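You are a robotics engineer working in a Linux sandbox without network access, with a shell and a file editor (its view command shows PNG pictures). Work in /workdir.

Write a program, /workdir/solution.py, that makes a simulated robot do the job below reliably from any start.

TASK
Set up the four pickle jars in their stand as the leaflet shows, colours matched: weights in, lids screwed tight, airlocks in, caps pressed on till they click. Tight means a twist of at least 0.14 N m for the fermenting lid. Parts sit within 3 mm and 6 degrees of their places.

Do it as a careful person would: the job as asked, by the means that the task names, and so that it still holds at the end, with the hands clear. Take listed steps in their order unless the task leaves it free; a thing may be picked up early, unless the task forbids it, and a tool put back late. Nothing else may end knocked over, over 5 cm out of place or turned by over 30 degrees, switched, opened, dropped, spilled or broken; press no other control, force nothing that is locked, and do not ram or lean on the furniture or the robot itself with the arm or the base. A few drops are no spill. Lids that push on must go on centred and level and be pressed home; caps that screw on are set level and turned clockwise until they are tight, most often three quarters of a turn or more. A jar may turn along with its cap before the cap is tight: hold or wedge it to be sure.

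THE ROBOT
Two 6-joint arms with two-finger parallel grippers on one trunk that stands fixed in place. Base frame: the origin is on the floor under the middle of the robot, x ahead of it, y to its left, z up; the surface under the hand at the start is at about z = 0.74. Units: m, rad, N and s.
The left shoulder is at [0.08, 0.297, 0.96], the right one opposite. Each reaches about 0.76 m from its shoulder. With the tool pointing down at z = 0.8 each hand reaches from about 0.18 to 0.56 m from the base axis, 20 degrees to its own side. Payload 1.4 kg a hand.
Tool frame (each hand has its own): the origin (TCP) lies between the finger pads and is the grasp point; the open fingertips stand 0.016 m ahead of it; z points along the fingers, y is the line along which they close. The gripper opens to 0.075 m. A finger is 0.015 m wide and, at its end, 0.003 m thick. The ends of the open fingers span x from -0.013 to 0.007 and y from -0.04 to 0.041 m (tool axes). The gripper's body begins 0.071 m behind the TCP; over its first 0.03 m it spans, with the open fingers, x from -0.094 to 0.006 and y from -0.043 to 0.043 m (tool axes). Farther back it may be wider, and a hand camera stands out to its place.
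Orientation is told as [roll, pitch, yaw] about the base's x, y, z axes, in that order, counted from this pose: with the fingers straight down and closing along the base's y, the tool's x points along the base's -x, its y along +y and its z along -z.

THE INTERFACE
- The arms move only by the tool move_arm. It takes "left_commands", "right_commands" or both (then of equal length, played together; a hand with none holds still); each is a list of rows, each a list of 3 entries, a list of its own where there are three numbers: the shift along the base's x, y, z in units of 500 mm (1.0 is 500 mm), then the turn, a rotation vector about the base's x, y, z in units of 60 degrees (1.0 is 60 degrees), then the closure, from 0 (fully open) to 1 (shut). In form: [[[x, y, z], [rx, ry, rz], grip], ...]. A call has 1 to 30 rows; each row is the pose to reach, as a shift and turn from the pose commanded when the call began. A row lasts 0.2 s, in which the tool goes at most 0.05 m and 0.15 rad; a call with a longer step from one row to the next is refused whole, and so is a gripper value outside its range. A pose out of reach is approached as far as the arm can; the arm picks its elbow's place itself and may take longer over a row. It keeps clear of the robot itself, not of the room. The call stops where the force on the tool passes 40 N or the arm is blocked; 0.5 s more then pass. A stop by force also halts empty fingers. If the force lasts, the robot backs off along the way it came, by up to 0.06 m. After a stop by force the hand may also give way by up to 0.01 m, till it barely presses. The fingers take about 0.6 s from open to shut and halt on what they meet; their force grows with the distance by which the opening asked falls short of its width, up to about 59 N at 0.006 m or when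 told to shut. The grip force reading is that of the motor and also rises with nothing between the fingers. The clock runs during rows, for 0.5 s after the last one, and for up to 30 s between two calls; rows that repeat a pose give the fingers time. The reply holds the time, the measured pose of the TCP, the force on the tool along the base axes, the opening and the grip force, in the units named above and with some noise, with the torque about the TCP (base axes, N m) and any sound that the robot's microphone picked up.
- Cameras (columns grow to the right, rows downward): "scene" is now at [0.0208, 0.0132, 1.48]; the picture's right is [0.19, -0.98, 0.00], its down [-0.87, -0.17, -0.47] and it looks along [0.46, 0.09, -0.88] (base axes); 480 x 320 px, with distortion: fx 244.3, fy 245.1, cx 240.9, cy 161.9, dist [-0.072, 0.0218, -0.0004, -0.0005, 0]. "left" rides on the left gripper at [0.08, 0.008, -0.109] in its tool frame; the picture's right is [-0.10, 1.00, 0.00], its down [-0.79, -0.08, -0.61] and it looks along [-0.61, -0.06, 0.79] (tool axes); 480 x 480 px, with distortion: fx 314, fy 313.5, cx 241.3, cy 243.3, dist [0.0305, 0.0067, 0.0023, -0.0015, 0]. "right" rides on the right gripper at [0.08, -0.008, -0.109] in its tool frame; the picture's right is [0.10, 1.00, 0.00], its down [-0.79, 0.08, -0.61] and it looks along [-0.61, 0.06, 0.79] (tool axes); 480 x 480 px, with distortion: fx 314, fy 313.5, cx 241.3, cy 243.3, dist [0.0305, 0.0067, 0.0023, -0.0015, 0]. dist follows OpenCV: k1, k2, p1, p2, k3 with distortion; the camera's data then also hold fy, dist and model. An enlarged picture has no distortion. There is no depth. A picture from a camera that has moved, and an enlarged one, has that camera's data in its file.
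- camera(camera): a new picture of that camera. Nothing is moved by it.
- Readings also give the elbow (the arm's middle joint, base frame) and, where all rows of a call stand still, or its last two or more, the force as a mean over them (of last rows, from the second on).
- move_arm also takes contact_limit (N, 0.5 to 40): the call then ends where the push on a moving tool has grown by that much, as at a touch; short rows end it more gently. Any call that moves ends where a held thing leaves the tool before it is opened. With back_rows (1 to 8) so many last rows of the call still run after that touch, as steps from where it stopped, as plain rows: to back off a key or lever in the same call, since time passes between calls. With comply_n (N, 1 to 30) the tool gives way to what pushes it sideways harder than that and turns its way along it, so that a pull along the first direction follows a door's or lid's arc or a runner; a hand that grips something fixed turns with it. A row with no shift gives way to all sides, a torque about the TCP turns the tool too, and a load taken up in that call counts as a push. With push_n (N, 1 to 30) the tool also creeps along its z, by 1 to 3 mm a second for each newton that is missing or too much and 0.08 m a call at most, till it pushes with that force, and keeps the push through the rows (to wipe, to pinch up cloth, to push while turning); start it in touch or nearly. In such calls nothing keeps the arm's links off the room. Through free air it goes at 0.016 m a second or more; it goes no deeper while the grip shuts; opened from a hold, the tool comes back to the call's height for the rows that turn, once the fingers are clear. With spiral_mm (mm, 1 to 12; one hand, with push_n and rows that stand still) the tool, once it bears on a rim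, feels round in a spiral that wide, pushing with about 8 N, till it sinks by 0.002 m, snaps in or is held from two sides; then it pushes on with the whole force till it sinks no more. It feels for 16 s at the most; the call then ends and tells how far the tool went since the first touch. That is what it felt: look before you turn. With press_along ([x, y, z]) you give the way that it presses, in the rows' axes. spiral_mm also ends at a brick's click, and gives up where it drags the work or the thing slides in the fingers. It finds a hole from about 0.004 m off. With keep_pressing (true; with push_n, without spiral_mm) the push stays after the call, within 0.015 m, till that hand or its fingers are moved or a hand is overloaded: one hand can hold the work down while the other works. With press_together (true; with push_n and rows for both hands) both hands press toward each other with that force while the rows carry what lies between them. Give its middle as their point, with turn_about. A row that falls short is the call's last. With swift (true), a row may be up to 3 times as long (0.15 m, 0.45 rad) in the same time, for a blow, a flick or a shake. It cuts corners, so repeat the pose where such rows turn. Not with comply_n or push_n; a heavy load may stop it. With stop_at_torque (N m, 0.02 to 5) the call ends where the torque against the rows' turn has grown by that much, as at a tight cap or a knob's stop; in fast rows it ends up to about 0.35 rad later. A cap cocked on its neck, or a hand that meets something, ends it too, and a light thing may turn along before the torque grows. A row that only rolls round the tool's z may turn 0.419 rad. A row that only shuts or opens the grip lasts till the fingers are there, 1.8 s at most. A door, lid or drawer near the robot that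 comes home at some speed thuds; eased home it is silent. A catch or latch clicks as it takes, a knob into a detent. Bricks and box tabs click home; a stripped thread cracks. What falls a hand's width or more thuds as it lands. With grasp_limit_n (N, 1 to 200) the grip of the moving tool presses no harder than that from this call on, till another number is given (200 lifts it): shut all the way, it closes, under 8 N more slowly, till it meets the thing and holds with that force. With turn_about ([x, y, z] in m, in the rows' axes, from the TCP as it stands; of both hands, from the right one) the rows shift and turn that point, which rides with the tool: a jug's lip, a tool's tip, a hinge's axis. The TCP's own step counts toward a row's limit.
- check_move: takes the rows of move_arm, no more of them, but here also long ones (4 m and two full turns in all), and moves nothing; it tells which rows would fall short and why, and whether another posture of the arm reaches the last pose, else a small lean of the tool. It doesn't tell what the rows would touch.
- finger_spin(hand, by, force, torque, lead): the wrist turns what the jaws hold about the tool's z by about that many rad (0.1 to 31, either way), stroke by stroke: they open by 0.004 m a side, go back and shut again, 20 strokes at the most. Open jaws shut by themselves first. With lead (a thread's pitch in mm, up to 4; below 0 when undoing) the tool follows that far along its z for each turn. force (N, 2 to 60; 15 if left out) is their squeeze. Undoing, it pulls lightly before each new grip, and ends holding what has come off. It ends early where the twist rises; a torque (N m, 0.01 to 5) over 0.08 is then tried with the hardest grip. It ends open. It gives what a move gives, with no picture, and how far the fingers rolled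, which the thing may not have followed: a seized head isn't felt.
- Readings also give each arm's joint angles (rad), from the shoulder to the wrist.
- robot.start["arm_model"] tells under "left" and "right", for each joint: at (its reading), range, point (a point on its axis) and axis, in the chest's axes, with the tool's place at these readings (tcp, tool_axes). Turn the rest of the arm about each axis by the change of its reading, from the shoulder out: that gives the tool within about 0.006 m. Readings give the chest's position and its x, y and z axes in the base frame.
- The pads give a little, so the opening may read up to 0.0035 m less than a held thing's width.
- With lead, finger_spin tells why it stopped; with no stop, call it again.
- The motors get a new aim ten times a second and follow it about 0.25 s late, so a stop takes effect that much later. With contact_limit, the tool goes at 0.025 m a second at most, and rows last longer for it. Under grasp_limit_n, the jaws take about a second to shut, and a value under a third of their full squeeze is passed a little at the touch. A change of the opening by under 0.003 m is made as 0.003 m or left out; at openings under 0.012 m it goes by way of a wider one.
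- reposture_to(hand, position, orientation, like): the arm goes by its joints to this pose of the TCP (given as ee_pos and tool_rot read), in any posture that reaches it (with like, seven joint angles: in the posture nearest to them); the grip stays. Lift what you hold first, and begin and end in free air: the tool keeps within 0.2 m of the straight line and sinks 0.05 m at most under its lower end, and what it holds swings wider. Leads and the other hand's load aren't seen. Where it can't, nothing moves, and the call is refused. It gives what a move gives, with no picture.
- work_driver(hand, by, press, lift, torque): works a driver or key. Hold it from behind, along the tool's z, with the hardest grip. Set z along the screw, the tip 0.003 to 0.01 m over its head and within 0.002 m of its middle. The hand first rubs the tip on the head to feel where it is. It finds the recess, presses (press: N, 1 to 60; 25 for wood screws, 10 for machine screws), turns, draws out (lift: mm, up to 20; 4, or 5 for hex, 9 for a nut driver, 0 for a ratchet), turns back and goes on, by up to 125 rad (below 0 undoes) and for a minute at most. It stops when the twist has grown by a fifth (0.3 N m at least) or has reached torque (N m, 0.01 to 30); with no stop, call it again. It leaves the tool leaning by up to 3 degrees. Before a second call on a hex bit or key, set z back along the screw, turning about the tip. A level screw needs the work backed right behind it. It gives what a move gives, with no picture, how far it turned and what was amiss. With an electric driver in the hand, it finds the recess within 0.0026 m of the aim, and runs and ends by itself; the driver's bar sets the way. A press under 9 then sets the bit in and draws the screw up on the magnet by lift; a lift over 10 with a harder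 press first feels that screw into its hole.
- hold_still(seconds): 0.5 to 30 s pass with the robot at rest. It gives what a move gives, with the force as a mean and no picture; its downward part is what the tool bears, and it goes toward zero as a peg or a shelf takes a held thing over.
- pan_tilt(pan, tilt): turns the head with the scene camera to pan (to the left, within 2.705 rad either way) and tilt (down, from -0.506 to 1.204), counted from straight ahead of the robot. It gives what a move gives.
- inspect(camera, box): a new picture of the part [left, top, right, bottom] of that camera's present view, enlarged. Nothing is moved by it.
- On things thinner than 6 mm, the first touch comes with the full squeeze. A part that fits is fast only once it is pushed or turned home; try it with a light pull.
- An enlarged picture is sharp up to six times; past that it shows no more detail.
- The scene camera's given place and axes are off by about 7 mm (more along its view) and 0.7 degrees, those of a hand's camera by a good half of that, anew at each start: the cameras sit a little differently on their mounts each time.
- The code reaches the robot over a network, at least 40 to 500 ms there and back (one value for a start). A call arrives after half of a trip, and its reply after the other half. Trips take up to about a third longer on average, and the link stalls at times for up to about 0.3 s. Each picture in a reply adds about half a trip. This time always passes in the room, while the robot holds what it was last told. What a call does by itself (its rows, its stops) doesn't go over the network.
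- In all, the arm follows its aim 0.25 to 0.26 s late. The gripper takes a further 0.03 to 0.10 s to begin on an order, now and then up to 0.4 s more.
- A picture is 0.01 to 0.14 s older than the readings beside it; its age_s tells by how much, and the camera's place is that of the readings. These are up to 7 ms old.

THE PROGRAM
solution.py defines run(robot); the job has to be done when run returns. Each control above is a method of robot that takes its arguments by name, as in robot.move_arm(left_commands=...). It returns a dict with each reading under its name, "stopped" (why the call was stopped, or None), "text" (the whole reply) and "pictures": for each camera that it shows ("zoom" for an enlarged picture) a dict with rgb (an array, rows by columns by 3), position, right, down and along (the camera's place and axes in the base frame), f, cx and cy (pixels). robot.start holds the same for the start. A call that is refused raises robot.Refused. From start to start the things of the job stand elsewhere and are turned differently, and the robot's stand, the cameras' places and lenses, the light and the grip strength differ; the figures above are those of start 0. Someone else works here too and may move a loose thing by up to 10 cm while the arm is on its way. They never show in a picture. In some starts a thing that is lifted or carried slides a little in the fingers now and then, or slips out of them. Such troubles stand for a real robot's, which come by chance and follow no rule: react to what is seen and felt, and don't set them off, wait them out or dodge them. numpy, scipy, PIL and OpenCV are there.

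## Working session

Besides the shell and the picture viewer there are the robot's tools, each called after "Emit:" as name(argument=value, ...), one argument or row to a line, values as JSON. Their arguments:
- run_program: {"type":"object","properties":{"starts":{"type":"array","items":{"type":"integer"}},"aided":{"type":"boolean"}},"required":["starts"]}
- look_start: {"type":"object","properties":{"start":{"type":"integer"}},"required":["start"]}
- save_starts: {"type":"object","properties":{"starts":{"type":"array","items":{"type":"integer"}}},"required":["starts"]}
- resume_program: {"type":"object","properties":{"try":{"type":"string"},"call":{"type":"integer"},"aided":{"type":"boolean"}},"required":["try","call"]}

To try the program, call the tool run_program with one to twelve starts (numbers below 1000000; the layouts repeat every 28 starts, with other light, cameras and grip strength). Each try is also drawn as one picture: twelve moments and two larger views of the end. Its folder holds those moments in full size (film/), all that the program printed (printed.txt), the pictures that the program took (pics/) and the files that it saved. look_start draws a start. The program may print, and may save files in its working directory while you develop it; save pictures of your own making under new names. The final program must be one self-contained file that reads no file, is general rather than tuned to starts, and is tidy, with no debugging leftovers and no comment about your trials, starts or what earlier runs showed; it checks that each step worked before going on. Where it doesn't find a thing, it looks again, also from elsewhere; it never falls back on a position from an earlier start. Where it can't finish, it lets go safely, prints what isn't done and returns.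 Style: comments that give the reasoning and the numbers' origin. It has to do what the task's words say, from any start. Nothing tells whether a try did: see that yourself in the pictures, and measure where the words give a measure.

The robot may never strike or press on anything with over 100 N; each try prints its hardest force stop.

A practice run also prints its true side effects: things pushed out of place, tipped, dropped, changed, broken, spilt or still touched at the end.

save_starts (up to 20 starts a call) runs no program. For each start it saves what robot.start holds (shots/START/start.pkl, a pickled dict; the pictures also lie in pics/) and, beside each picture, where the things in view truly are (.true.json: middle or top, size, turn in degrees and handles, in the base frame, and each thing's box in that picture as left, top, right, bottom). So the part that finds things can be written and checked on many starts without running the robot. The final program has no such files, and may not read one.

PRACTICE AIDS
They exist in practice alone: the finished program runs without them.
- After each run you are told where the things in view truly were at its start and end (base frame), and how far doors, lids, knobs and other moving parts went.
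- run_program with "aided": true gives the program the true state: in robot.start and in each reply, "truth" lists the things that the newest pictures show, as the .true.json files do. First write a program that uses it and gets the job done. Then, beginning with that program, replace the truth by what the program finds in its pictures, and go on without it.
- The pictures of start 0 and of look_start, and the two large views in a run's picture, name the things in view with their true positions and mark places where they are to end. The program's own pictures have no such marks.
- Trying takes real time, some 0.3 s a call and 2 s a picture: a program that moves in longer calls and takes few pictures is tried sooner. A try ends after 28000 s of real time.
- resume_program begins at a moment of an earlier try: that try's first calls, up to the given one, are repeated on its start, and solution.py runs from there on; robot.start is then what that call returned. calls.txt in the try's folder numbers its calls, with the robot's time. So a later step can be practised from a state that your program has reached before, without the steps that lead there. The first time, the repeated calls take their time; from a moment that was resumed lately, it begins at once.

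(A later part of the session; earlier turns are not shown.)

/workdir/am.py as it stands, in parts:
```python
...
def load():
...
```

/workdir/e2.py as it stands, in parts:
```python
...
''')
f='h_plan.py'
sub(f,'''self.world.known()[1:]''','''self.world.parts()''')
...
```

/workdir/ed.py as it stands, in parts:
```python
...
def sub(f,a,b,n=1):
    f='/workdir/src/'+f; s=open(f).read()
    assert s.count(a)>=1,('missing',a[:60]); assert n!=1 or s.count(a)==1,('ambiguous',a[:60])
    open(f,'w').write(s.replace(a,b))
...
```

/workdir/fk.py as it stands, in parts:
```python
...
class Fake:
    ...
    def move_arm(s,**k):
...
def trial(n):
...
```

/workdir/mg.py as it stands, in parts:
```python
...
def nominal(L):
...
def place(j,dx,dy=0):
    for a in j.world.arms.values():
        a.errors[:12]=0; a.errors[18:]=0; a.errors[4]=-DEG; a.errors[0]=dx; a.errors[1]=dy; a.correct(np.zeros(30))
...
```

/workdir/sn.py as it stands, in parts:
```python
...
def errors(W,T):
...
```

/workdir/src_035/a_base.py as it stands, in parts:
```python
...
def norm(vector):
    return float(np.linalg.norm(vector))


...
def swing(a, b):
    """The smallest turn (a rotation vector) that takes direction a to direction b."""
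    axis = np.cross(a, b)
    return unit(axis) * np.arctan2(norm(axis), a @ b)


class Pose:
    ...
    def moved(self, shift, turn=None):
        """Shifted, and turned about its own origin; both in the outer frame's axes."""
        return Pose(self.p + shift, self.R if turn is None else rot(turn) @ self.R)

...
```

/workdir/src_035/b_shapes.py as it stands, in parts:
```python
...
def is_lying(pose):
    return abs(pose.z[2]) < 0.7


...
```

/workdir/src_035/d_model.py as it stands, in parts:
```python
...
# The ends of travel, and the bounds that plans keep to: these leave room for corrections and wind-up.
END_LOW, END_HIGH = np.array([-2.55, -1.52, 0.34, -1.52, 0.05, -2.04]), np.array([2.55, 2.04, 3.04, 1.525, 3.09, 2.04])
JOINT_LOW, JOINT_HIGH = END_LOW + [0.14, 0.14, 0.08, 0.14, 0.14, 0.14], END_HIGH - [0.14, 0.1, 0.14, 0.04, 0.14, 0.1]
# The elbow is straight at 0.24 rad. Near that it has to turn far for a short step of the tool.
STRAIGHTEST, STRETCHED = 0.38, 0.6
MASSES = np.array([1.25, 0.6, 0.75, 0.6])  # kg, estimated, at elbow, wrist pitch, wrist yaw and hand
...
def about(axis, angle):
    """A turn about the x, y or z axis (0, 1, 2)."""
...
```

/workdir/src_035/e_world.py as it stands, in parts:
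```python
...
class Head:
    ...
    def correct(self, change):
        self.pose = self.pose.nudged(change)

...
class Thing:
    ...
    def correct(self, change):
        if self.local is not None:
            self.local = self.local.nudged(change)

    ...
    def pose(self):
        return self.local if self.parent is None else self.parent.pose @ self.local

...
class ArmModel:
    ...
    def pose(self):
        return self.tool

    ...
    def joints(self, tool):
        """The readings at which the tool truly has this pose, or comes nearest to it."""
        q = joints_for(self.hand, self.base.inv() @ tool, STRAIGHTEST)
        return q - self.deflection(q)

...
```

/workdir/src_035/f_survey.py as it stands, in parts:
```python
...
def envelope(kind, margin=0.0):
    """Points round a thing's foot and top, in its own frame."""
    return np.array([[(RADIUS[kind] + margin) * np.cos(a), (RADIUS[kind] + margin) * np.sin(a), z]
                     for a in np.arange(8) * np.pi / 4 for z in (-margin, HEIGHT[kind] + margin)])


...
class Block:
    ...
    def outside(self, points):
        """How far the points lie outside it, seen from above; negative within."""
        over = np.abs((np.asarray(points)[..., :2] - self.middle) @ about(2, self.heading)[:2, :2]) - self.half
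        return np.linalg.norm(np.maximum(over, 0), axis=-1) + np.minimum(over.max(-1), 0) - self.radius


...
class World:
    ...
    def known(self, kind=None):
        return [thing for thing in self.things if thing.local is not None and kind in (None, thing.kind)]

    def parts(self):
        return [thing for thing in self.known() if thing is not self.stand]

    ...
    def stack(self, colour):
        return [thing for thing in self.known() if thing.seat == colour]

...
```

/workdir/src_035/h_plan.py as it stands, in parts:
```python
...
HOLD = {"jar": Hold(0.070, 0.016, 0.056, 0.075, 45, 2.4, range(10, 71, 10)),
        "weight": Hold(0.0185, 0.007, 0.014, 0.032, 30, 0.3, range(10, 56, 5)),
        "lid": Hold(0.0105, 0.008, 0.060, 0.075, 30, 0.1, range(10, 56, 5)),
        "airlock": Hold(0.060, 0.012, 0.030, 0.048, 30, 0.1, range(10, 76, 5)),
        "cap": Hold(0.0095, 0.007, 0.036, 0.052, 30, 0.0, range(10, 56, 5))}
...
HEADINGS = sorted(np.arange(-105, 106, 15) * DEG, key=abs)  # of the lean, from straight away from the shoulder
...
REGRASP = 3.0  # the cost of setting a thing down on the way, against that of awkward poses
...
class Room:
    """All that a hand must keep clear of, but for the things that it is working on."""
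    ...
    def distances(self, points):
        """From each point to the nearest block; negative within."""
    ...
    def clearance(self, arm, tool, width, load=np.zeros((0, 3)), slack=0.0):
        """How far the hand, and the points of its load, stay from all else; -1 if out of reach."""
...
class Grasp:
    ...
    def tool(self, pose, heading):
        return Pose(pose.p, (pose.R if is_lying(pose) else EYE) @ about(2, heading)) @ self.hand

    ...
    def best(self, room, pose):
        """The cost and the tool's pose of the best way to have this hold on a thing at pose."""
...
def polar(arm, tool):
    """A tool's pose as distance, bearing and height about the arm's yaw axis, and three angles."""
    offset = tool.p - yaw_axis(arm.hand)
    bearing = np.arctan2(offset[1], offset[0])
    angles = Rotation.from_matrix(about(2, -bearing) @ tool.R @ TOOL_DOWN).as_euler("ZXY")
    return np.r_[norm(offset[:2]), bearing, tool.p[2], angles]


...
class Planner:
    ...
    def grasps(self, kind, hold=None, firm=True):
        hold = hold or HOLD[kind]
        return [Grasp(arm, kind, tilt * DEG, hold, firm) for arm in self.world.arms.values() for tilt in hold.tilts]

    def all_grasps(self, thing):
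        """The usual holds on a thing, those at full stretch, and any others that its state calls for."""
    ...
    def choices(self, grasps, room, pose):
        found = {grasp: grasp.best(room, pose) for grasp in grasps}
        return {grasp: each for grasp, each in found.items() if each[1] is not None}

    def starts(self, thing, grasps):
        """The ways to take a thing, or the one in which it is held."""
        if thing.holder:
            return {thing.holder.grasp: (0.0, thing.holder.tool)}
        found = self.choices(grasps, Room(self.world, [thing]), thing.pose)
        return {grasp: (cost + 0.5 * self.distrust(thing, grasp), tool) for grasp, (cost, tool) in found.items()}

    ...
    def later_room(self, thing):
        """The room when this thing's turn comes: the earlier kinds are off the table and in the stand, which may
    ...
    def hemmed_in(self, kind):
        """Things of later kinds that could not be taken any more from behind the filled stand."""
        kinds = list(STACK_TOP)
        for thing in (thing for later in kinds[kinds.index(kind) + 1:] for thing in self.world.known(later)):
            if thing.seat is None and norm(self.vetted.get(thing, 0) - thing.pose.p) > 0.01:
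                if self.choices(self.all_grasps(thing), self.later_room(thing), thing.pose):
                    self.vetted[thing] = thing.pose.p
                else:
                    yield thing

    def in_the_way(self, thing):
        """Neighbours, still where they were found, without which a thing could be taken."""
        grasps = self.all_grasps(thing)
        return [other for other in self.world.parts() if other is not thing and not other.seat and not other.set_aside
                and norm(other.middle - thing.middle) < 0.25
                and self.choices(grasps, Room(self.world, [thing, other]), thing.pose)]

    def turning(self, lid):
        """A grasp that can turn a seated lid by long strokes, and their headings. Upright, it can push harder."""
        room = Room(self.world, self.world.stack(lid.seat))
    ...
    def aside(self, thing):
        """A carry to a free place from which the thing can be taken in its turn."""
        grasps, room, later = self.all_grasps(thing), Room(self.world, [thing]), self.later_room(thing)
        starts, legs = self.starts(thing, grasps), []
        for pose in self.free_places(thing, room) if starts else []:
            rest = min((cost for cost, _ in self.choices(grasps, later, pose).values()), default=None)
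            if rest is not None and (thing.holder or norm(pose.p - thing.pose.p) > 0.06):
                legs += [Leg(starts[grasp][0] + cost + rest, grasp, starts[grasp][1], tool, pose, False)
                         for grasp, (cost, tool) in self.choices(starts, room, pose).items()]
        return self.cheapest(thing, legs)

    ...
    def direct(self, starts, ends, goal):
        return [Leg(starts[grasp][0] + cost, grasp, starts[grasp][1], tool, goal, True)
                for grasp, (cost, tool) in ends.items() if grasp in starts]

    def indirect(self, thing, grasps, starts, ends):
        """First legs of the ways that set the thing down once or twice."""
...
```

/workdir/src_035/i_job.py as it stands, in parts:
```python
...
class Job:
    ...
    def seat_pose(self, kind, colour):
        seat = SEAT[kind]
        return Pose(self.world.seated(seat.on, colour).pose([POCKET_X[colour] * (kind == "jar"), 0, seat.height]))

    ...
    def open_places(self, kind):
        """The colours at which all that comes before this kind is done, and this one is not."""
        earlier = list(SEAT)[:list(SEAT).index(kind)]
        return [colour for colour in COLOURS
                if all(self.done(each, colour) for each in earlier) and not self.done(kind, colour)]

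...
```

```bash
cd /workdir
cat mg.py; cat > solution.py <<'E'
import numpy as np
def show(tag, r):
    print(tag, r.get('stopped'), [np.round(r[k], 3).tolist() for k in ('left_ee_pos', 'left_tool_rot', 'left_joint angles', 'left_ft_force', 'left_width')], r['clock'])
def run(robot):
    show('start', robot.start)
    r = robot.reposture_to(hand='left', position=[0.76, 0.42, 0.95], orientation=[0.0, -1.35, 0.1], like=[-0.2, 1.05, 0, 1.05, -0.3, 1.45, 0]); show('reposture', r); print(r['text'][-200:])
    for i in range(2):
        r = robot.hold_still(seconds=1.0); show('rest', r)
E
```

```text
"""margins (mm of arm-base shift) within which each part of each layout can be gripped; mg.py [layouts]"""
from fk import *
RUNS={int(r.split('start')[1])%28:r[5:] for r in sorted(glob.glob('runs/026_*')+glob.glob('runs/028_*')+glob.glob('runs/030_*'))}
RUNS[20]='028_start160@76'
def nominal(L):
    run=RUNS[L]
    if L==20: run='028_start160'
    R,j=make(run); W=j.world; T=layout(L); E=[];P=[]
    for t in W.parts():
        x=min(T,key=lambda x:norm(np.array(x['centre'])-t.middle))
        if norm(np.array(x['centre'])-t.middle)<0.035 and x['name'].endswith(t.kind): E.append((t.middle-x['centre'])[:2]); P.append(t.middle[:2]-[0.5,0])
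    E,P=np.array(E),np.array(P)
    A=lambda P:np.vstack([np.c_[np.ones(len(P)),0*P[:,0],-P[:,1],P[:,0]],np.c_[0*P[:,0],np.ones(len(P)),P[:,0],P[:,1]]])
    x=np.linalg.lstsq(A(P),np.r_[E[:,0],E[:,1]],rcond=None)[0]
    fix=lambda p:A((p[:2]-[0.5,0])[None])@x
    for t in W.known(): t.local=t.local.moved(-np.r_[fix(t.local.p),0],-UP*x[2])
    for b in (W.rack,W.leaflet,W.table):
        if b: b.middle=b.middle-fix(b.middle); b.heading-=x[2]
    return R,j
def place(j,dx,dy=0):
    for a in j.world.arms.values():
        a.errors[:12]=0; a.errors[18:]=0; a.errors[4]=-DEG; a.errors[0]=dx; a.errors[1]=dy; a.correct(np.zeros(30))
def one(L):
    R,j=nominal(L); W,pl=j.world,j.planner; out=[]
    for t in W.parts():
        room=Room(W,W.parts()); G=pl.all_grasps(t)
        def ok(dx):
            place(j,dx); return any(g.best(room,t.pose)[1] is not None for g in G)
        for s in (-1,1):
            if not ok(s*0.036):
                m=next((d for d in range(32,-20,-4) if ok(s*d*1e-3)),-99)
                out.append(f"{t.kind}({t.pose.p[0]:.3f},{t.pose.p[1]:.3f}) {'far' if s<0 else 'near'} {m}")
    return f"L{L} "+'; '.join(out) if out else None
if __name__=='__main__':
    from multiprocessing import Pool
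    for l in Pool(2).imap(one,[int(a) for a in sys.argv[1:]] or range(28)):
        if l: print(l,flush=True)
```

Emit:
resume_program(
  try="035_start312",
  call=714,
)

```text
start 312: the program ran to its end; ended at 1128 s after 3 calls; force stops 0; side effects: pk lock1 is still touched; picture: runs/038_start312/film.png
truly, at the start (base frame, m): pickle stand middle [0.488, 0.044, 0.753], turned -100.0 degrees; fermenting cabbage jar middle [0.55, -0.207, 0.787], turned 72.0 degrees; pickling weight middle [0.339, 0.252, 0.751], turned 116.0 degrees; airlock middle [0.535, 0.298, 0.777], turned 137.0 degrees; fermenting radish jar middle [0.536, 0.391, 0.787], turned 32.0 degrees; pickling weight middle [0.401, 0.467, 0.751], turned -176.0 degrees; airlock middle [0.799, 0.426, 0.777], turned -117.0 degrees; fermenting carrot jar middle [0.568, -0.36, 0.787], turned 18.0 degrees; pickling weight middle [0.526, 0.585, 0.751], turned 122.0 degrees; airlock middle [0.631, 0.216, 0.777], turned 120.0 degrees; fermenting beetroot jar middle [0.721, 0.29, 0.787], turned 44.0 degrees; pickling weight middle [0.41, 0.362, 0.751], turned -51.0 degrees; airlock middle [0.364, 0.544, 0.777], turned 149.0 degrees; fermenting lid middle [0.642, -0.046, 0.753], turned 158.0 degrees; airlock cap middle [0.646, -0.237, 0.746], turned 28.0 degrees; fermenting lid middle [0.343, -0.149, 0.753], turned 161.0 degrees
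truly, at the end (base frame, m): pickle stand middle [0.488, 0.044, 0.753], turned -100.0 degrees; fermenting cabbage jar middle [0.516, 0.176, 0.798], turned 78.0 degrees; airlock middle [0.502, 0.088, 0.884], turned 112.0 degrees; fermenting radish jar middle [0.502, 0.088, 0.798], turned -38.0 degrees; airlock middle [0.801, 0.426, 0.777], turned -116.0 degrees; fermenting carrot jar middle [0.485, 0.0, 0.798], turned 8.0 degrees; airlock middle [0.485, 0.0, 0.884], turned 93.0 degrees; fermenting beetroot jar middle [0.47, -0.091, 0.798], turned -12.0 degrees; airlock middle [0.516, 0.176, 0.884], turned 96.0 degrees; fermenting lid middle [0.516, 0.176, 0.846], turned 16.0 degrees; airlock cap middle [0.646, -0.237, 0.746], turned 28.0 degrees; fermenting lid middle [0.502, 0.088, 0.846], turned 66.0 degrees; airlock cap middle [0.386, -0.231, 0.746], turned -39.0 degrees; fermenting lid middle [0.485, 0.0, 0.846], turned 75.0 degrees; airlock cap middle [0.463, -0.215, 0.746], turned 59.0 degrees; fermenting lid middle [0.47, -0.091, 0.846], turned 170.0 degrees
start stopped in row 1 (left hand): the arm was blocked (hand on something outside); the commanded pose is now the measured one [[0.796, 0.425, 0.811], [-0.167, -1.318, 0.061], [-0.239, 1.581, 0.0, 0.4, -0.145, 1.232, -0.047], [-66.3, -16.1, 29.3], 0.029] 1123.6
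reposture stopped (left hand): the arm was blocked (hand on something outside); the commanded pose is now the measured one [[0.794, 0.425, 0.802], [-0.176, -1.3, 0.072], [-0.241, 1.587, 0.0, 0.407, -0.141, 1.232, -0.047], [-70.7, -17.1, 29.4], 0.029] 1124.5
 1.0, 0.0003], [-0.0005, -0.0003, 1.0]]
head pan, tilt: [-0.002, 0.951]
stops so far: 5
stopped (left hand): the arm was blocked (hand on something outside); the commanded pose is now the measured one
rest stopped (left hand): the arm was blocked (hand on something outside); the commanded pose is now the measured one [[0.793, 0.425, 0.801], [-0.178, -1.297, 0.075], [-0.241, 1.593, 0.0, 0.398, -0.134, 1.232, -0.047], [-62.8, -15.7, 28.9], 0.029] 1125.5
rest stopped (left hand): the arm was blocked (hand on something outside); the commanded pose is now the measured one [[0.79, 0.424, 0.793], [-0.194, -1.279, 0.089], [-0.239, 1.592, 0.0, 0.421, -0.14, 1.232, -0.045], [-98.3, -24.3, 34.4], 0.029] 1127.9
```

```bash
cd /workdir && cat > solution.py <<'E'
import numpy as np
def show(tag, r):
    print(tag, (r.get('stopped') or '')[:62], *[np.round(r[k], 2).tolist() for k in ('left_ee_pos', 'left_joint angles', 'left_ft_force')], r['clock'])
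def run(robot):
    show('start', robot.start)
    if robot.start['left_ee_pos'][2] > 0.9:
        r = robot.reposture_to(hand='left', position=[0.76, 0.42, 0.95], orientation=[0.0, -1.35, 0.1], like=[-0.2, 1.05, 0, 1.05, -0.3, 1.45, 0]); show('reposture', r)
    else:
        for i in range(4):
            r = robot.move_arm(left_commands=[[[-0.04, -0.007, 0.088], [0, 0, 0], 1], [[-0.08, -0.014, 0.15], [0, 0, 0], 1]]); show('row', r)
            if not r['stopped']: break
    for i in range(2):
        r = robot.hold_still(seconds=1.0); show('rest', r)
E
```

```text
(no output)
```

Emit:
resume_program(
  try="035_start312",
  call=714,
)

```text
start 312: the program ran to its end; ended at 1129 s after 6 calls; force stops 0; side effects: pk lock1 is still touched; picture: runs/039_start312/film.png
truly, at the start (base frame, m): pickle stand middle [0.488, 0.044, 0.753], turned -100.0 degrees; fermenting cabbage jar middle [0.55, -0.207, 0.787], turned 72.0 degrees; pickling weight middle [0.339, 0.252, 0.751], turned 116.0 degrees; airlock middle [0.535, 0.298, 0.777], turned 137.0 degrees; fermenting radish jar middle [0.536, 0.391, 0.787], turned 32.0 degrees; pickling weight middle [0.401, 0.467, 0.751], turned -176.0 degrees; airlock middle [0.799, 0.426, 0.777], turned -117.0 degrees; fermenting carrot jar middle [0.568, -0.36, 0.787], turned 18.0 degrees; pickling weight middle [0.526, 0.585, 0.751], turned 122.0 degrees; airlock middle [0.631, 0.216, 0.777], turned 120.0 degrees; fermenting beetroot jar middle [0.721, 0.29, 0.787], turned 44.0 degrees; pickling weight middle [0.41, 0.362, 0.751], turned -51.0 degrees; airlock middle [0.364, 0.544, 0.777], turned 149.0 degrees; fermenting lid middle [0.642, -0.046, 0.753], turned 158.0 degrees; airlock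 cap middle [0.646, -0.237, 0.746], turned 28.0 degrees; fermenting lid middle [0.343, -0.149, 0.753], turned 161.0 degrees
truly, at the end (base frame, m): pickle stand middle [0.488, 0.044, 0.753], turned -100.0 degrees; fermenting cabbage jar middle [0.516, 0.176, 0.798], turned 78.0 degrees; airlock middle [0.502, 0.088, 0.884], turned 112.0 degrees; fermenting radish jar middle [0.502, 0.088, 0.798], turned -38.0 degrees; airlock middle [0.801, 0.426, 0.777], turned -116.0 degrees; fermenting carrot jar middle [0.485, 0.0, 0.798], turned 8.0 degrees; airlock middle [0.485, 0.0, 0.884], turned 93.0 degrees; fermenting beetroot jar middle [0.47, -0.091, 0.798], turned -12.0 degrees; airlock middle [0.516, 0.176, 0.884], turned 96.0 degrees; fermenting lid middle [0.516, 0.176, 0.846], turned 16.0 degrees; airlock cap middle [0.646, -0.237, 0.746], turned 28.0 degrees; fermenting lid middle [0.502, 0.088, 0.846], turned 66.0 degrees; airlock cap middle [0.386, -0.231, 0.746], turned -39.0 degrees; fermenting lid middle [0.485, 0.0, 0.846], turned 75.0 degrees; airlock cap middle [0.463, -0.215, 0.746], turned 59.0 degrees; fermenting lid middle [0.47, -0.091, 0.846], turned 170.0 degrees
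start stopped in row 1 (left hand): the arm was blocked (hand on som [0.8, 0.42, 0.81] [-0.24, 1.58, 0.0, 0.4, -0.14, 1.23, -0.05] [-66.3, -16.1, 29.3] 1123.6
row stopped in row 1 (left hand): the arm was blocked (hand on som [0.79, 0.43, 0.8] [-0.24, 1.59, 0.0, 0.41, -0.14, 1.23, -0.05] [-70.9, -17.1, 29.1] 1124.5
row stopped in row 1 (left hand): the arm was blocked (hand on som [0.79, 0.42, 0.8] [-0.24, 1.6, 0.0, 0.39, -0.13, 1.23, -0.05] [-70.0, -17.3, 29.7] 1125.2
row stopped in row 1 (left hand): the arm was blocked (hand on som [0.79, 0.42, 0.81] [-0.24, 1.58, 0.0, 0.4, -0.14, 1.23, -0.05] [-69.7, -16.0, 28.9] 1125.9
row stopped in row 1 (left hand): the arm was blocked (hand on som [0.79, 0.42, 0.8] [-0.24, 1.6, 0.0, 0.39, -0.13, 1.23, -0.05] [-76.3, -18.1, 31.4] 1126.6
rest stopped (left hand): the arm was blocked (hand on something ou [0.79, 0.42, 0.8] [-0.24, 1.59, 0.0, 0.41, -0.14, 1.23, -0.05] [-81.7, -20.2, 31.4] 1128.2
rest stopped (left hand): the arm was blocked (hand on something ou [0.79, 0.42, 0.8] [-0.24, 1.59, 0.0, 0.41, -0.14, 1.23, -0.05] [-80.7, -19.2, 32.1] 1128.9
```

Emit:
resume_program(
  try="035_start312",
  call=709,
)

```text
start 312: the program ran to its end; ended at 1123 s after 3 calls; force stops 0; side effects: pk lock1 is still touched; picture: runs/040_start312/film.png
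truly, at the start (base frame, m): pickle stand middle [0.488, 0.044, 0.753], turned -100.0 degrees; fermenting cabbage jar middle [0.55, -0.207, 0.787], turned 72.0 degrees; pickling weight middle [0.339, 0.252, 0.751], turned 116.0 degrees; airlock middle [0.535, 0.298, 0.777], turned 137.0 degrees; fermenting radish jar middle [0.536, 0.391, 0.787], turned 32.0 degrees; pickling weight middle [0.401, 0.467, 0.751], turned -176.0 degrees; airlock middle [0.799, 0.426, 0.777], turned -117.0 degrees; fermenting carrot jar middle [0.568, -0.36, 0.787], turned 18.0 degrees; pickling weight middle [0.526, 0.585, 0.751], turned 122.0 degrees; airlock middle [0.631, 0.216, 0.777], turned 120.0 degrees; fermenting beetroot jar middle [0.721, 0.29, 0.787], turned 44.0 degrees; pickling weight middle [0.41, 0.362, 0.751], turned -51.0 degrees; airlock middle [0.364, 0.544, 0.777], turned 149.0 degrees; fermenting lid middle [0.642, -0.046, 0.753], turned 158.0 degrees; airlock cap middle [0.646, -0.237, 0.746], turned 28.0 degrees; fermenting lid middle [0.343, -0.149, 0.753], turned 161.0 degrees
truly, at the end (base frame, m): pickle stand middle [0.488, 0.044, 0.753], turned -100.0 degrees; fermenting cabbage jar middle [0.516, 0.176, 0.798], turned 78.0 degrees; airlock middle [0.502, 0.088, 0.884], turned 112.0 degrees; fermenting radish jar middle [0.502, 0.088, 0.798], turned -38.0 degrees; airlock middle [0.794, 0.428, 0.776], turned -106.0 degrees; fermenting carrot jar middle [0.485, 0.0, 0.798], turned 8.0 degrees; airlock middle [0.485, 0.0, 0.884], turned 93.0 degrees; fermenting beetroot jar middle [0.47, -0.091, 0.798], turned -12.0 degrees; airlock middle [0.516, 0.176, 0.884], turned 96.0 degrees; fermenting lid middle [0.516, 0.176, 0.846], turned 16.0 degrees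; airlock cap middle [0.646, -0.237, 0.746], turned 28.0 degrees; fermenting lid middle [0.502, 0.088, 0.846], turned 66.0 degrees; airlock cap middle [0.386, -0.231, 0.746], turned -39.0 degrees; fermenting lid middle [0.485, 0.0, 0.846], turned 75.0 degrees; airlock cap middle [0.463, -0.215, 0.746], turned 59.0 degrees; fermenting lid middle [0.47, -0.091, 0.846], turned 170.0 degrees
start stopped in row 8 (left hand): the arm was blocked; the command [0.82, 0.43, 0.97] [-0.24, 1.49, 0.0, 0.19, -0.13, 1.26, -0.05] [1.4, -0.6, 2.8] 1117.1
reposture  [0.79, 0.43, 0.88] [-0.21, 1.51, 0.0, 0.2, 0.23, 1.4, -0.04] [9.6, 2.3, 0.1] 1118.9
rest stopped (left hand): the arm was blocked; the commanded pose i [0.79, 0.43, 0.88] [-0.21, 1.47, 0.0, 0.27, 0.18, 1.4, -0.04] [-3.2, -1.3, 4.2] 1119.6
rest stopped (left hand): the arm was blocked; the commanded pose i [0.78, 0.43, 0.79] [-0.22, 1.54, 0.0, 0.46, -0.04, 1.37, -0.04] [-132.2, -29.6, 26.1] 1122.5
```

```bash
cd /workdir; cat > /tmp/a.py <<'E'
import pickle,glob,numpy as np
rows=[]
for r in sorted(glob.glob('runs/02[1-9]_*')+glob.glob('runs/03[0-6]_*')):
    try: L=pickle.load(open(r+'/log.pkl','rb'))
    except Exception: continue
    prev={}
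    for n,name,k,d in L:
        if 'left_joint angles' not in d: continue
        for h in('left','right'):
            e=d[h+'_joint angles'][3]
            if name=='move_arm' and k.get(h+'_commands') and min(e,prev.get(h,9))<0.8:
                rows.append((min(e,prev[h]),np.linalg.norm(d[h+'_ft_force']),bool(d['stopped']),r[5:],n,prev[h],e,(d['stopped'] or '')[:70],d[h+'_ee_pos'][2]))
            prev[h]=e
for lo,hi in((0,.35),(.35,.4),(.4,.45),(.45,.5),(.5,.55),(.55,.6),(.6,.7),(.7,.8)):
    R=[x for x in rows if lo<=x[0]<hi]
    if R: print(lo,hi,len(R),'stops',sum(x[2] for x in R),'runs',len({x[3] for x in R}),'F',np.percentile([x[1] for x in R],[50,90,100]).round())
seen=set()
for x in rows:
    if x[2] and x[3] not in seen: seen.add(x[3]); print(x[3:7],x[7],round(x[1]),x[8])
E
python3 - < /tmp/a.py
```

```text
0 0.35 67 stops 0 runs 14 F [3. 5. 7.]
0.35 0.4 60 stops 0 runs 21 F [ 4.  6. 26.]
0.4 0.45 92 stops 5 runs 29 F [ 4.  7. 19.]
0.45 0.5 162 stops 57 runs 29 F [ 5.  7. 32.]
0.5 0.55 149 stops 0 runs 39 F [4. 6. 9.]
0.55 0.6 278 stops 0 runs 53 F [ 4.  7. 11.]
0.6 0.7 910 stops 0 runs 61 F [ 3.  7. 22.]
0.7 0.8 2470 stops 3 runs 54 F [ 4.  9. 23.]
('021_start123', 313, 0.435, 0.469) stopped in row 6 (left hand): the force on the tool passed its limit a 6 0.7806
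('021_start132', 977, 0.798, 0.778) stopped in row 3 (left hand): the arm was blocked; the commanded pose  1 0.9126
('021_start139', 908, 0.791, 0.791) stopped in row 3 (left hand): the arm was blocked; the commanded pose  2 0.9185
('026_start123', 280, 0.442, 0.483) stopped in row 5 (left hand): the force on the tool passed its limit a 8 0.7584
('028_start160', 466, 0.782, 1.257) stopped in row 12 (left hand): the arm was blocked; the commanded pose 1 0.8485
```

```bash
cd /workdir && cat > /tmp/a.py <<'E'
import pickle,glob,numpy as np
np.set_printoptions(precision=3,suppress=True,linewidth=170)
for run,a,b in(('036_start312',38,54),('036_start228',38,45),('026_start123',274,283)):
    L={n:(name,k,d) for n,name,k,d in pickle.load(open(f'runs/{run}/log.pkl','rb'))}
    R={r[0]+1:r for r in pickle.load(open(f'runs/{run}/records.pkl','rb')) if r[1]=='from'}
    print(run)
    for n in range(a,b+1):
        name,k,d=L[n]
        if name=='inspect': continue
        q=np.array(d['left_joint angles'])[[1,3,4]]
        c=R[n][5][:,1:4] if n in R else None
        print(n,name[:4],len(k.get('left_commands',[])),d['clock'],'cmd',c[-1] if c is not None else '', 'min',c[:,1].min().round(2) if c is not None else '','read',q,'z',d['left_ee_pos'][2],np.array(d['left_ft_force']),(d['stopped'] or '')[:50])
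E
python3 - < /tmp/a.py
```

```text
036_start312
38 move 14 86.4 cmd  min  read [ 1.492  0.511 -0.141] z 0.8246 [-0.3  0.   1.6] 
41 move 3 87.8 cmd [ 1.539  0.441 -0.106] min 0.44 read [ 1.529  0.435 -0.101] z 0.8238 [0.6 0.8 0.6] 
42 move 4 89.2 cmd [ 1.591  0.397 -0.126] min 0.4 read [ 1.587  0.368 -0.108] z 0.8136 [2.  0.7 0. ] 
44 move 2 90.3 cmd [ 1.607  0.378 -0.114] min 0.38 read [ 1.614  0.332 -0.098] z 0.8086 [ 2.1 -0.5  1.3] 
45 move 2 91.3 cmd [ 1.62   0.34  -0.073] min 0.34 read [ 1.611  0.353 -0.105] z 0.8035 [ 3.3  0.2 -1.2] 
46 move 2 92.3 cmd [ 1.607  0.36  -0.123] min 0.36 read [ 1.609  0.3   -0.117] z 0.8317 [-3.  -0.6  2.4] 
47 move 3 93.6 cmd [ 1.628  0.34  -0.06 ] min 0.34 read [ 1.648  0.29  -0.079] z 0.8004 [2.5 0.5 1.5] 
48 move 2 94.6 cmd [ 1.647  0.34  -0.024] min 0.34 read [ 1.621  0.318 -0.061] z 0.8027 [-1.5 -0.2  2.7] 
49 move 2 95.6 cmd [ 1.631  0.34  -0.073] min 0.34 read [ 1.623  0.318 -0.065] z 0.8023 [-2.7 -0.3  1.7] 
50 move 2 96.5 cmd [ 1.629  0.34  -0.083] min 0.34 read [ 1.639  0.323 -0.103] z 0.7959 [4.3 1.  0.4] 
51 move 2 97.5 cmd [ 1.615  0.34  -0.064] min 0.34 read [ 1.604  0.321 -0.077] z 0.8175 [-3.5 -1.6  1.8] 
52 move 2 98.5 cmd [ 1.632  0.34  -0.074] min 0.34 read [ 1.642  0.295 -0.059] z 0.7978 [1.7 0.1 2.3] 
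53 move 7 102.0 cmd  min  read [ 1.634  0.312 -0.07 ] z 0.798 [1.4 0.1 1.3] 
54 move 12 105.0 cmd [ 1.38   0.601 -0.097] min 0.35 read [ 1.4    0.632 -0.119] z 0.8311 [-2.  -0.5 -0.8] 
036_start228
38 move 18 89.8 cmd  min  read [ 1.527  0.469 -0.15 ] z 0.8197 [2.1 0.3 0.3] 
41 move 3 91.5 cmd [ 1.561  0.424 -0.136] min 0.42 read [ 1.576  0.391 -0.117] z 0.8134 [ 2.8  0.  -1.3] 
42 move 3 92.8 cmd [ 1.618  0.368 -0.148] min 0.37 read [ 1.613  0.363 -0.145] z 0.806 [1.3 0.6 0.1] 
44 move 7 96.6 cmd  min  read [ 1.625  0.342 -0.134] z 0.8037 [-0.3 -0.1  0.4] 
45 move 11 99.4 cmd [ 1.394  0.602 -0.163] min 0.36 read [ 1.433  0.599 -0.15 ] z 0.8289 [-2.5 -0.1 -1.4] 
026_start123
275 move 30 446.5 cmd [1.406 0.513 0.315] min 0.51 read [1.257 0.717 0.241] z 0.8232 [-6.5 -0.9  1.3] 
276 move 7 448.7 cmd  min  read [1.388 0.541 0.295] z 0.7997 [-5.7 -1.   0.9] 
279 move 5 451.2 cmd [1.457 0.41  0.366] min 0.41 read [1.428 0.442 0.346] z 0.8055 [-18.8  -1.6   2.3] 
280 move 5 452.9 cmd [1.497 0.425 0.299] min 0.42 read [1.48  0.483 0.314] z 0.7584 [ 7.5  1.4 -0.5] stopped in row 5 (left hand): the force on the too
281 move 17 455.9 cmd [1.276 0.364 0.614] min 0.36 read [1.388 0.471 0.524] z 0.7942 [ 3.3  0.5 -2.5] stopped in row 11 (left hand): the force on the to
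282 move 12 458.1 cmd [1.25  0.365 0.745] min 0.36 read [1.332 0.487 0.661] z 0.8066 [ 5.8  1.7 -0.6] stopped in row 8 (left hand): the force on the too
283 move 12 460.1 cmd [1.23  0.365 0.863] min 0.36 read [1.361 0.473 0.815] z 0.7792 [-4.2 -0.2 -1.7] stopped in row 7 (left hand): the force on the too
```

```bash
cd /workdir && cat > /tmp/a.py <<'E'
from ed import *
sub('d_model.py','-1.52, 0.34, -1.52','-1.52, 0.44, -1.52')
sub('d_model.py','STRAIGHTEST, STRETCHED = 0.38, 0.6','STRAIGHTEST, STRETCHED = 0.48, 0.6')
sub('d_model.py','# The elbow is straight at 0.24 rad. Near that it has to turn far for a short step of the tool.','# The elbow is straight at 0.24 rad. Near that it turns far for a short step, and below 0.44 the arm may swing.')
E
python3 - < /tmp/a.py; cat > /tmp/a.py <<'E'
from mg import *
R,j=nominal(4); W,pl=j.world,j.planner
t=max(W.known('airlock'),key=lambda t:t.pose.p[0]); print(t.pose.p, W.rack.middle,W.rack.half,W.rack.heading/DEG,W.rack.top)
room=Room(W,W.parts()); u=HOLD['airlock']
for h,d in((0.068,0.005),(0.068,0.008),(0.066,0.012)):
  for roll in(0,-12,12,-20,20,-28,28,-36,36):
    G=[g for g in pl.grasps('airlock',u._replace(height=h,depth=d,roll=roll,tilts=np.arange(70.5,90,1.5)),firm=False) if g.arm.hand=='left']
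    out=None
    for m in range(32,-24,-2):
        place(j,-m*1e-3); B=[(g.best(room,t.pose),g) for g in G]; B=[b for b in B if b[0][1] is not None]
        if B:
            (c,tool),g=min(B,key=lambda b:b[0][0]); out=(m,round(g.tilt/DEG),g.arm.joints(tool).round(2),round(room.clearance(g.arm,tool,0.048,slack=0.03),4)); break
    print(h,d,roll,out)
E
time python3 - < /tmp/a.py
```

```text
[0.8003 0.427  0.74  ] [0.6245 0.382 ] [0.0226 0.1216] -0.44877292615026404 0.758
0.068 0.005 0 (2, 75, array([-0.1 ,  1.52,  0.52, -0.2 ,  1.89,  0.09]), np.float64(0.0071))
0.068 0.005 -12 (6, 75, array([-0.12,  1.53,  0.5 , -0.19,  1.88,  0.29]), np.float64(0.0054))
0.068 0.005 12 (8, 76, array([-0.22,  1.54,  0.51, -0.24,  1.27, -0.29]), np.float64(0.0047))
0.068 0.005 -20 (10, 75, array([-0.19,  1.54,  0.5 , -0.22,  1.55,  0.34]), np.float64(0.0062))
0.068 0.005 20 (10, 76, array([-0.21,  1.54,  0.51, -0.24,  1.28, -0.43]), np.float64(0.0073))
0.068 0.005 -28 (12, 76, array([-0.13,  1.55,  0.51, -0.25,  1.86,  0.56]), np.float64(0.0051))
0.068 0.005 28 (14, 78, array([-0.2 ,  1.56,  0.51, -0.29,  1.28, -0.56]), np.float64(0.0077))
0.068 0.005 -36 (16, 78, array([-0.14,  1.57,  0.5 , -0.29,  1.86,  0.69]), np.float64(0.0058))
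0.068 0.005 36 (18, 81, array([-0.19,  1.59,  0.52, -0.38,  1.29, -0.68]), np.float64(0.0052))
0.068 0.008 0 (0, 75, array([-0.1 ,  1.53,  0.5 , -0.2 ,  1.89,  0.09]), np.float64(0.0059))
0.068 0.008 -12 (4, 74, array([-0.18,  1.51,  0.52, -0.19,  1.56,  0.2 ]), np.float64(0.0044))
0.068 0.008 12 (2, 75, array([-0.22,  1.52,  0.54, -0.22,  1.27, -0.3 ]), np.float64(0.0064))
0.068 0.008 -20 (8, 75, array([-0.19,  1.55,  0.48, -0.21,  1.55,  0.34]), np.float64(0.0047))
0.068 0.008 20 (8, 76, array([-0.21,  1.56,  0.49, -0.24,  1.28, -0.43]), np.float64(0.0062))
0.068 0.008 -28 (8, 75, array([-0.2 ,  1.55,  0.49, -0.22,  1.54,  0.48]), np.float64(0.0073))
0.068 0.008 28 (12, 78, array([-0.2 ,  1.57,  0.49, -0.28,  1.28, -0.56]), np.float64(0.0064))
0.068 0.008 -36 (12, 78, array([-0.14,  1.56,  0.53, -0.31,  1.86,  0.69]), np.float64(0.0045))
0.068 0.008 36 (16, 81, array([-0.19,  1.6 ,  0.5 , -0.37,  1.29, -0.68]), np.float64(0.0058))
0.066 0.012 0 (0, 74, array([-0.17,  1.52,  0.53, -0.19,  1.57, -0.  ]), np.float64(0.0046))
0.066 0.012 -12 (-2, 72, array([-0.19,  1.52,  0.51, -0.15,  1.56,  0.2 ]), np.float64(0.0061))
0.066 0.012 12 (-4, 74, array([-0.22,  1.51,  0.53, -0.18,  1.27, -0.31]), np.float64(0.0067))
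0.066 0.012 -20 (0, 74, array([-0.2 ,  1.52,  0.54, -0.2 ,  1.55,  0.34]), np.float64(0.0045))
0.066 0.012 20 (2, 75, array([-0.21,  1.55,  0.49, -0.21,  1.28, -0.43]), np.float64(0.0059))
0.066 0.012 -28 (2, 74, array([-0.14,  1.54,  0.49, -0.17,  1.85,  0.57]), np.float64(0.0073))
0.066 0.012 28 (6, 76, array([-0.2 ,  1.57,  0.49, -0.25,  1.29, -0.56]), np.float64(0.0071))
0.066 0.012 -36 (8, 76, array([-0.14,  1.58,  0.49, -0.26,  1.85,  0.7 ]), np.float64(0.0045))
0.066 0.012 36 (10, 80, array([-0.2 ,  1.59,  0.51, -0.35,  1.29, -0.69]), np.float64(0.0064))
real	0m5.459s
user	0m5.502s
sys	0m0.084s
```

```bash
cd /workdir && cat > mc.py <<'E'
"""planner Monte Carlo with random arm errors and part noise: mc.py SEED0 COUNT [layouts]"""
from mg import *
import fk
def setup(L,seed):
    R,j=nominal(L); rng=np.random.default_rng(seed*100+L); W=j.world
    for a in W.arms.values():
        a.errors[:12]=np.r_[0.004+0.010*rng.normal(),0.003*rng.normal(size=2),np.array([0,-1,0])*DEG+0.4*DEG*rng.normal(size=3),0.5*DEG*rng.normal(size=3),2.5*DEG*rng.normal(size=3)]
        a.errors[18:]=0; a.correct(np.zeros(30))
    for t in W.parts(): t.local=t.local.moved(np.r_[0.0015*rng.normal(size=2),0])
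    if seed%2:  # someone moves one loose thing by up to 10 cm
        for _ in range(50):
            t=W.parts()[rng.integers(len(W.parts()))]; d=about(2,rng.uniform(0,7))[:,0]*rng.uniform(0.04,0.1); p=t.pose.p+d
            if not is_lying(t.pose) and Room(W,[t]).distances(p[None])[0]>RADIUS[t.kind]+0.02 and W.table.outside(p)<-0.05 and 0.27<p[0]<0.66: t.local=t.local.moved(d); break
    return R,j
def job(a):
    fk.make=lambda n:setup(*a)
    try: return f'L{a[0]} s{a[1]}'+fk.trial('')
    except Exception as e: return f'L{a[0]} s{a[1]} !! EXC {e!r}'
if __name__=='__main__':
    from multiprocessing import Pool
    s0,c=int(sys.argv[1]),int(sys.argv[2])
    for l in Pool(2).imap(job,[(L,s) for s in range(s0,s0+c) for L in [int(a) for a in sys.argv[3:]] or range(28)]): print(l,flush=True)
E
timeout 560 python3 mc.py 0 12 13 2>&1 | sed 's/^\(L[0-9]* s[0-9]*\).* a[LR][0-9]* /\1 /' | cut -c1-200
```

```text
L13 s0 cR15 sR15 cL20 sL20 cR25 sR20 cR30 sR25 | 472 3834 22s
L13 s1 cR15 sR15 cR30 sR20 cR25 sR25 !! no cap is found that can be brought to its place [array([ 0.569, -0.147])] | 433 3564 22s
L13 s2 cR20 sR25 cR30 sL25 cR25 sR15 !! no cap is found that can be brought to its place [array([ 0.569, -0.149])] | 439 3644 24s
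L13 s3 cR15 sR20 cR20 sR20 cR30 sR25 cR35 sL25 | 480 3970 21s
L13 s4 cR15 sR20 cL20 sL25 cR30 sR20 cR30 sR25 | 474 3874 21s
L13 s5 cR15 sR15 cR20 sR20 cR30 sR25 cR30 sL25 | 481 3961 21s
L13 s6 cR15 sR20 cL20 sL25 cR25 sR20 cR30 sR25 | 474 3853 20s
L13 s7 cR15 sR15 cR30 sR20 cR30 sR25 !! no cap is found that can be brought to its place [array([ 0.567, -0.147])] | 441 3567 21s
L13 s8 cR15 sR15 cR20 sR20 cR30 sR25 cR30 sL25 | 480 3953 21s
L13 s9 cR15 sR15 cR20 sR20 cR30 sR25 cR30 sL30 | 477 3888 21s
L13 s10 cR15 sR20 cL20 sL25 cR25 sR20 cR30 sR30 | 475 3838 21s
L13 s11 cR15 sR20 cL20 sL25 cR25 sR20 cR30 sR25 | 477 3870 21s
```

```bash
cd /workdir && cat > /tmp/a.py <<'E'
from mc import *
for seed in(1,7):
    R,j=setup(13,seed); fk.make=lambda n:(R,j); W,pl=j.world,j.planner
    t=min(W.known('cap'),key=lambda t:norm(t.pose.p[:2]-[0.569,-0.148]))
    G=pl.all_grasps(t); c=pl.choices(G,pl.later_room(t),t.pose)
    print('later',[(g,g.firm,round(v[0],1)) for g,v in c.items()])
    print(fk.trial('')[-110:])
    G=pl.all_grasps(t); st=pl.starts(t,G); room=Room(W,[t])
    for g,(cost,tool) in st.items():
        load=(tool.inv()@t.pose)(envelope('cap'))
        print(g,g.firm,round(cost,1),(polar(g.arm,tool)[3]/DEG).round(),[round(room.clearance(g.arm,tool.moved(UP*h),g.hold.width,load,0.055)*1e3) for h in np.arange(0,0.22,0.02)])
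    col=j.open_places('cap')[0]; goal=j.seat_pose('cap',col)
    ends=pl.choices([g for g in G if g.firm],Room(W,W.stack(col)),goal); print(col,list(ends)); print(len(pl.direct(st,ends,goal)),len(pl.indirect(t,G,st,ends)))
E
python3 - < /tmp/a.py
```

```text
later [(<dv.Grasp object at 0x7f1e1b9fcc20>, False, np.float64(5.8)), (<dv.Grasp object at 0x7f1e1b9fcd40>, False, np.float64(5.9))]
30 sR20 cR25 sR25 !! no cap is found that can be brought to its place [array([ 0.569, -0.147])] | 433 3564 22s
<dv.Grasp object at 0x7f1e1ba0d0a0> False 4.8 -90.0 [0, 14, 14, 20, -1000, -1000, -1000, -1000, -1000, -1000, -1000]
<dv.Grasp object at 0x7f1e1ba0f890> False 5.1 -90.0 [0, 14, 14, -1000, -1000, -1000, -1000, -1000, -1000, -1000, -1000]
green [<dv.Grasp object at 0x7f1e1ba0dfd0>, <dv.Grasp object at 0x7f1e1ba0dd00>, <dv.Grasp object at 0x7f1e1ba0fd10>, <dv.Grasp object at 0x7f1e1ba0f6e0>, <dv.Grasp object at 0x7f1e1ba0e4e0>, <dv.Grasp object at 0x7f1e1ba0f260>, <dv.Grasp object at 0x7f1e1ba0f4a0>, <dv.Grasp object at 0x7f1e1ba0f1d0>, <dv.Grasp object at 0x7f1e1ba0de20>, <dv.Grasp object at 0x7f1e1ba0fc80>, <dv.Grasp object at 0x7f1e1ba0e0f0>, <dv.Grasp object at 0x7f1e1ba0cc20>, <dv.Grasp object at 0x7f1e1ba0e690>, <dv.Grasp object at 0x7f1e1ba0e3c0>, <dv.Grasp object at 0x7f1e1ba0d5b0>]
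0 16
later [(<dv.Grasp object at 0x7f1e1ba0ce60>, False, np.float64(6.8))]
30 sR20 cR30 sR25 !! no cap is found that can be brought to its place [array([ 0.567, -0.147])] | 441 3567 21s
<dv.Grasp object at 0x7f1e1ba0c320> False 5.1 -90.0 [0, 13, 13, -1000, -1000, -1000, -1000, -1000, -1000, -1000, -1000]
green [<dv.Grasp object at 0x7f1e1ba0c440>, <dv.Grasp object at 0x7f1e1ba0fe30>, <dv.Grasp object at 0x7f1e1ba0ef00>, <dv.Grasp object at 0x7f1e1ba0eba0>, <dv.Grasp object at 0x7f1e1ba0cd40>, <dv.Grasp object at 0x7f1e1ba0c9e0>, <dv.Grasp object at 0x7f1e1ba0e8d0>, <dv.Grasp object at 0x7f1e1ba0d490>, <dv.Grasp object at 0x7f1e1ba0d250>, <dv.Grasp object at 0x7f1e1ba0f0b0>, <dv.Grasp object at 0x7f1e1ba0cef0>, <dv.Grasp object at 0x7f1e1ba0c4d0>, <dv.Grasp object at 0x7f1e1ba0e960>, <dv.Grasp object at 0x7f1e1ba0ecc0>]
0 8
```

```bash
cd /workdir && cat > /tmp/a.py <<'E'
from ed import *
sub('h_plan.py','''        """Things of later kinds that could not be taken any more from behind the filled stand."""''','''        """Things of later kinds that would be much harder to take from behind the filled stand than they are now."""''')
sub('h_plan.py','''                if self.choices(self.all_grasps(thing), self.later_room(thing), thing.pose):
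                    self.vetted[thing] = thing.pose.p
                else:
                    yield thing
''','''                grasps = self.all_grasps(thing)
                later = self.least_cost(grasps, self.later_room(thing), thing.pose)
                if later < REGRASP:
                    self.vetted[thing] = thing.pose.p
                elif later > self.least_cost(grasps, Room(self.world, [thing]), thing.pose) + 1:
                    yield thing
''')
sub('h_plan.py','''    def starts(self, thing, grasps):''','''    def least_cost(self, grasps, room, pose):
        return min((cost for cost, _ in self.choices(grasps, room, pose).values()), default=np.inf)

    def starts(self, thing, grasps):''')
sub('h_plan.py','''            rest = min((cost for cost, _ in self.choices(grasps, later, pose).values()), default=None)
            if rest is not None and''','''            rest = self.least_cost(grasps, later, pose)
            if rest < np.inf and''')
E
python3 - < /tmp/a.py; cat > /tmp/a.py <<'E'
from mg import *
import dv
R,j=nominal(4); W,pl=j.world,j.planner
t=max(W.known('airlock'),key=lambda t:t.pose.p[0])
room=Room(W,W.parts()); u=HOLD['airlock']
for fine in(0,1):
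 if fine: dv.HEADINGS[:]=sorted(np.arange(-30, 31, 5) * DEG, key=abs)
 for h,d,roll in((0.068,0.008,0),(0.069,0.008,0),(0.067,0.008,15),(0.066,0.008,22),(0.064,0.008,30),(0.064,0.005,30),(0.062,0.008,38),(0.060,0.008,45)):
    G=[g for r in {roll,-roll} for g in pl.grasps('airlock',u._replace(height=h,depth=d,roll=r,tilts=np.arange(70.5,90,1.0)),firm=False) if g.arm.hand=='left']
    out=None
    for m in range(32,-24,-2):
        place(j,-m*1e-3); B=[(g.best(room,t.pose),g) for g in G]; B=[b for b in B if b[0][1] is not None]
        if B:
            (c,tool),g=min(B,key=lambda b:b[0][0]); out=(m,g.hold.roll,round(g.tilt/DEG),g.arm.joints(tool).round(2),round(room.clearance(g.arm,tool,0.048,slack=0.03)*1e3,1)); break
    print(fine,h,d,roll,out)
E
python3 - < /tmp/a.py; grep -h "REP held\|REP post\|REP pre" runs/034_start{36,64,39}/trace.txt | cut -c1-120
```

```text
0 0.068 0.008 0 (0, 0, 76, array([-0.1 ,  1.53,  0.52, -0.22,  1.89,  0.08]), np.float64(4.6))
0 0.069 0.008 0 (0, 0, 76, array([-0.1 ,  1.52,  0.53, -0.22,  1.89,  0.08]), np.float64(5.6))
0 0.067 0.008 15 (6, -15, 74, array([-0.19,  1.53,  0.51, -0.21,  1.55,  0.25]), np.float64(4.2))
0 0.066 0.008 22 (8, 22, 76, array([-0.21,  1.56,  0.5 , -0.25,  1.28, -0.46]), np.float64(5.2))
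0 0.064 0.008 30 (10, 30, 78, array([-0.2 ,  1.56,  0.52, -0.3 ,  1.29, -0.59]), np.float64(4.9))
0 0.064 0.005 30 (14, 30, 78, array([-0.2 ,  1.57,  0.49, -0.28,  1.29, -0.59]), np.float64(6.3))
0 0.062 0.008 38 (14, 38, 80, array([-0.19,  1.6 ,  0.51, -0.35,  1.29, -0.72]), np.float64(5.0))
0 0.06 0.008 45 (16, 45, 82, array([-0.19,  1.63,  0.51, -0.41,  1.3 , -0.83]), np.float64(6.5))
1 0.068 0.008 0 (6, 0, 76, array([-0.15,  1.52,  0.53, -0.24,  1.68,  0.03]), np.float64(4.5))
1 0.069 0.008 0 (6, 0, 76, array([-0.15,  1.52,  0.53, -0.24,  1.68,  0.03]), np.float64(4.5))
1 0.067 0.008 15 (8, 15, 76, array([-0.19,  1.55,  0.48, -0.21,  1.38, -0.32]), np.float64(5.2))
1 0.066 0.008 22 (10, 22, 76, array([-0.16,  1.55,  0.51, -0.26,  1.49, -0.41]), np.float64(4.8))
1 0.064 0.008 30 (12, 30, 78, array([-0.18,  1.57,  0.51, -0.29,  1.39, -0.57]), np.float64(4.9))
1 0.064 0.005 30 (14, 30, 78, array([-0.18,  1.56,  0.53, -0.3 ,  1.4 , -0.57]), np.float64(6.3))
1 0.062 0.008 38 (14, 38, 78, array([-0.17,  1.59,  0.51, -0.33,  1.4 , -0.7 ]), np.float64(5.9))
1 0.06 0.008 45 (16, 45, 82, array([-0.19,  1.63,  0.51, -0.41,  1.3 , -0.83]), np.float64(6.5))
49 REP pre 50 [ 6.6 -2.9 11.6]
51 REP post 52 0.0129
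54 REP held 55 [-0.77  0.08 -0.63] [ 8.1  0.9 11.2]
49 REP pre 50 [ 6.7 -4.  10.7]
51 REP post 52 0.0135
55 REP held 56 [-0.73  0.18 -0.65] [ 8.1  0.  10.5]
51 REP pre 52 [ 5.9 -4.1 10.6]
53 REP post 54 0.0137
57 REP held 58 [-0.77  0.   -0.64] [ 7.9  0.  10.8]
```

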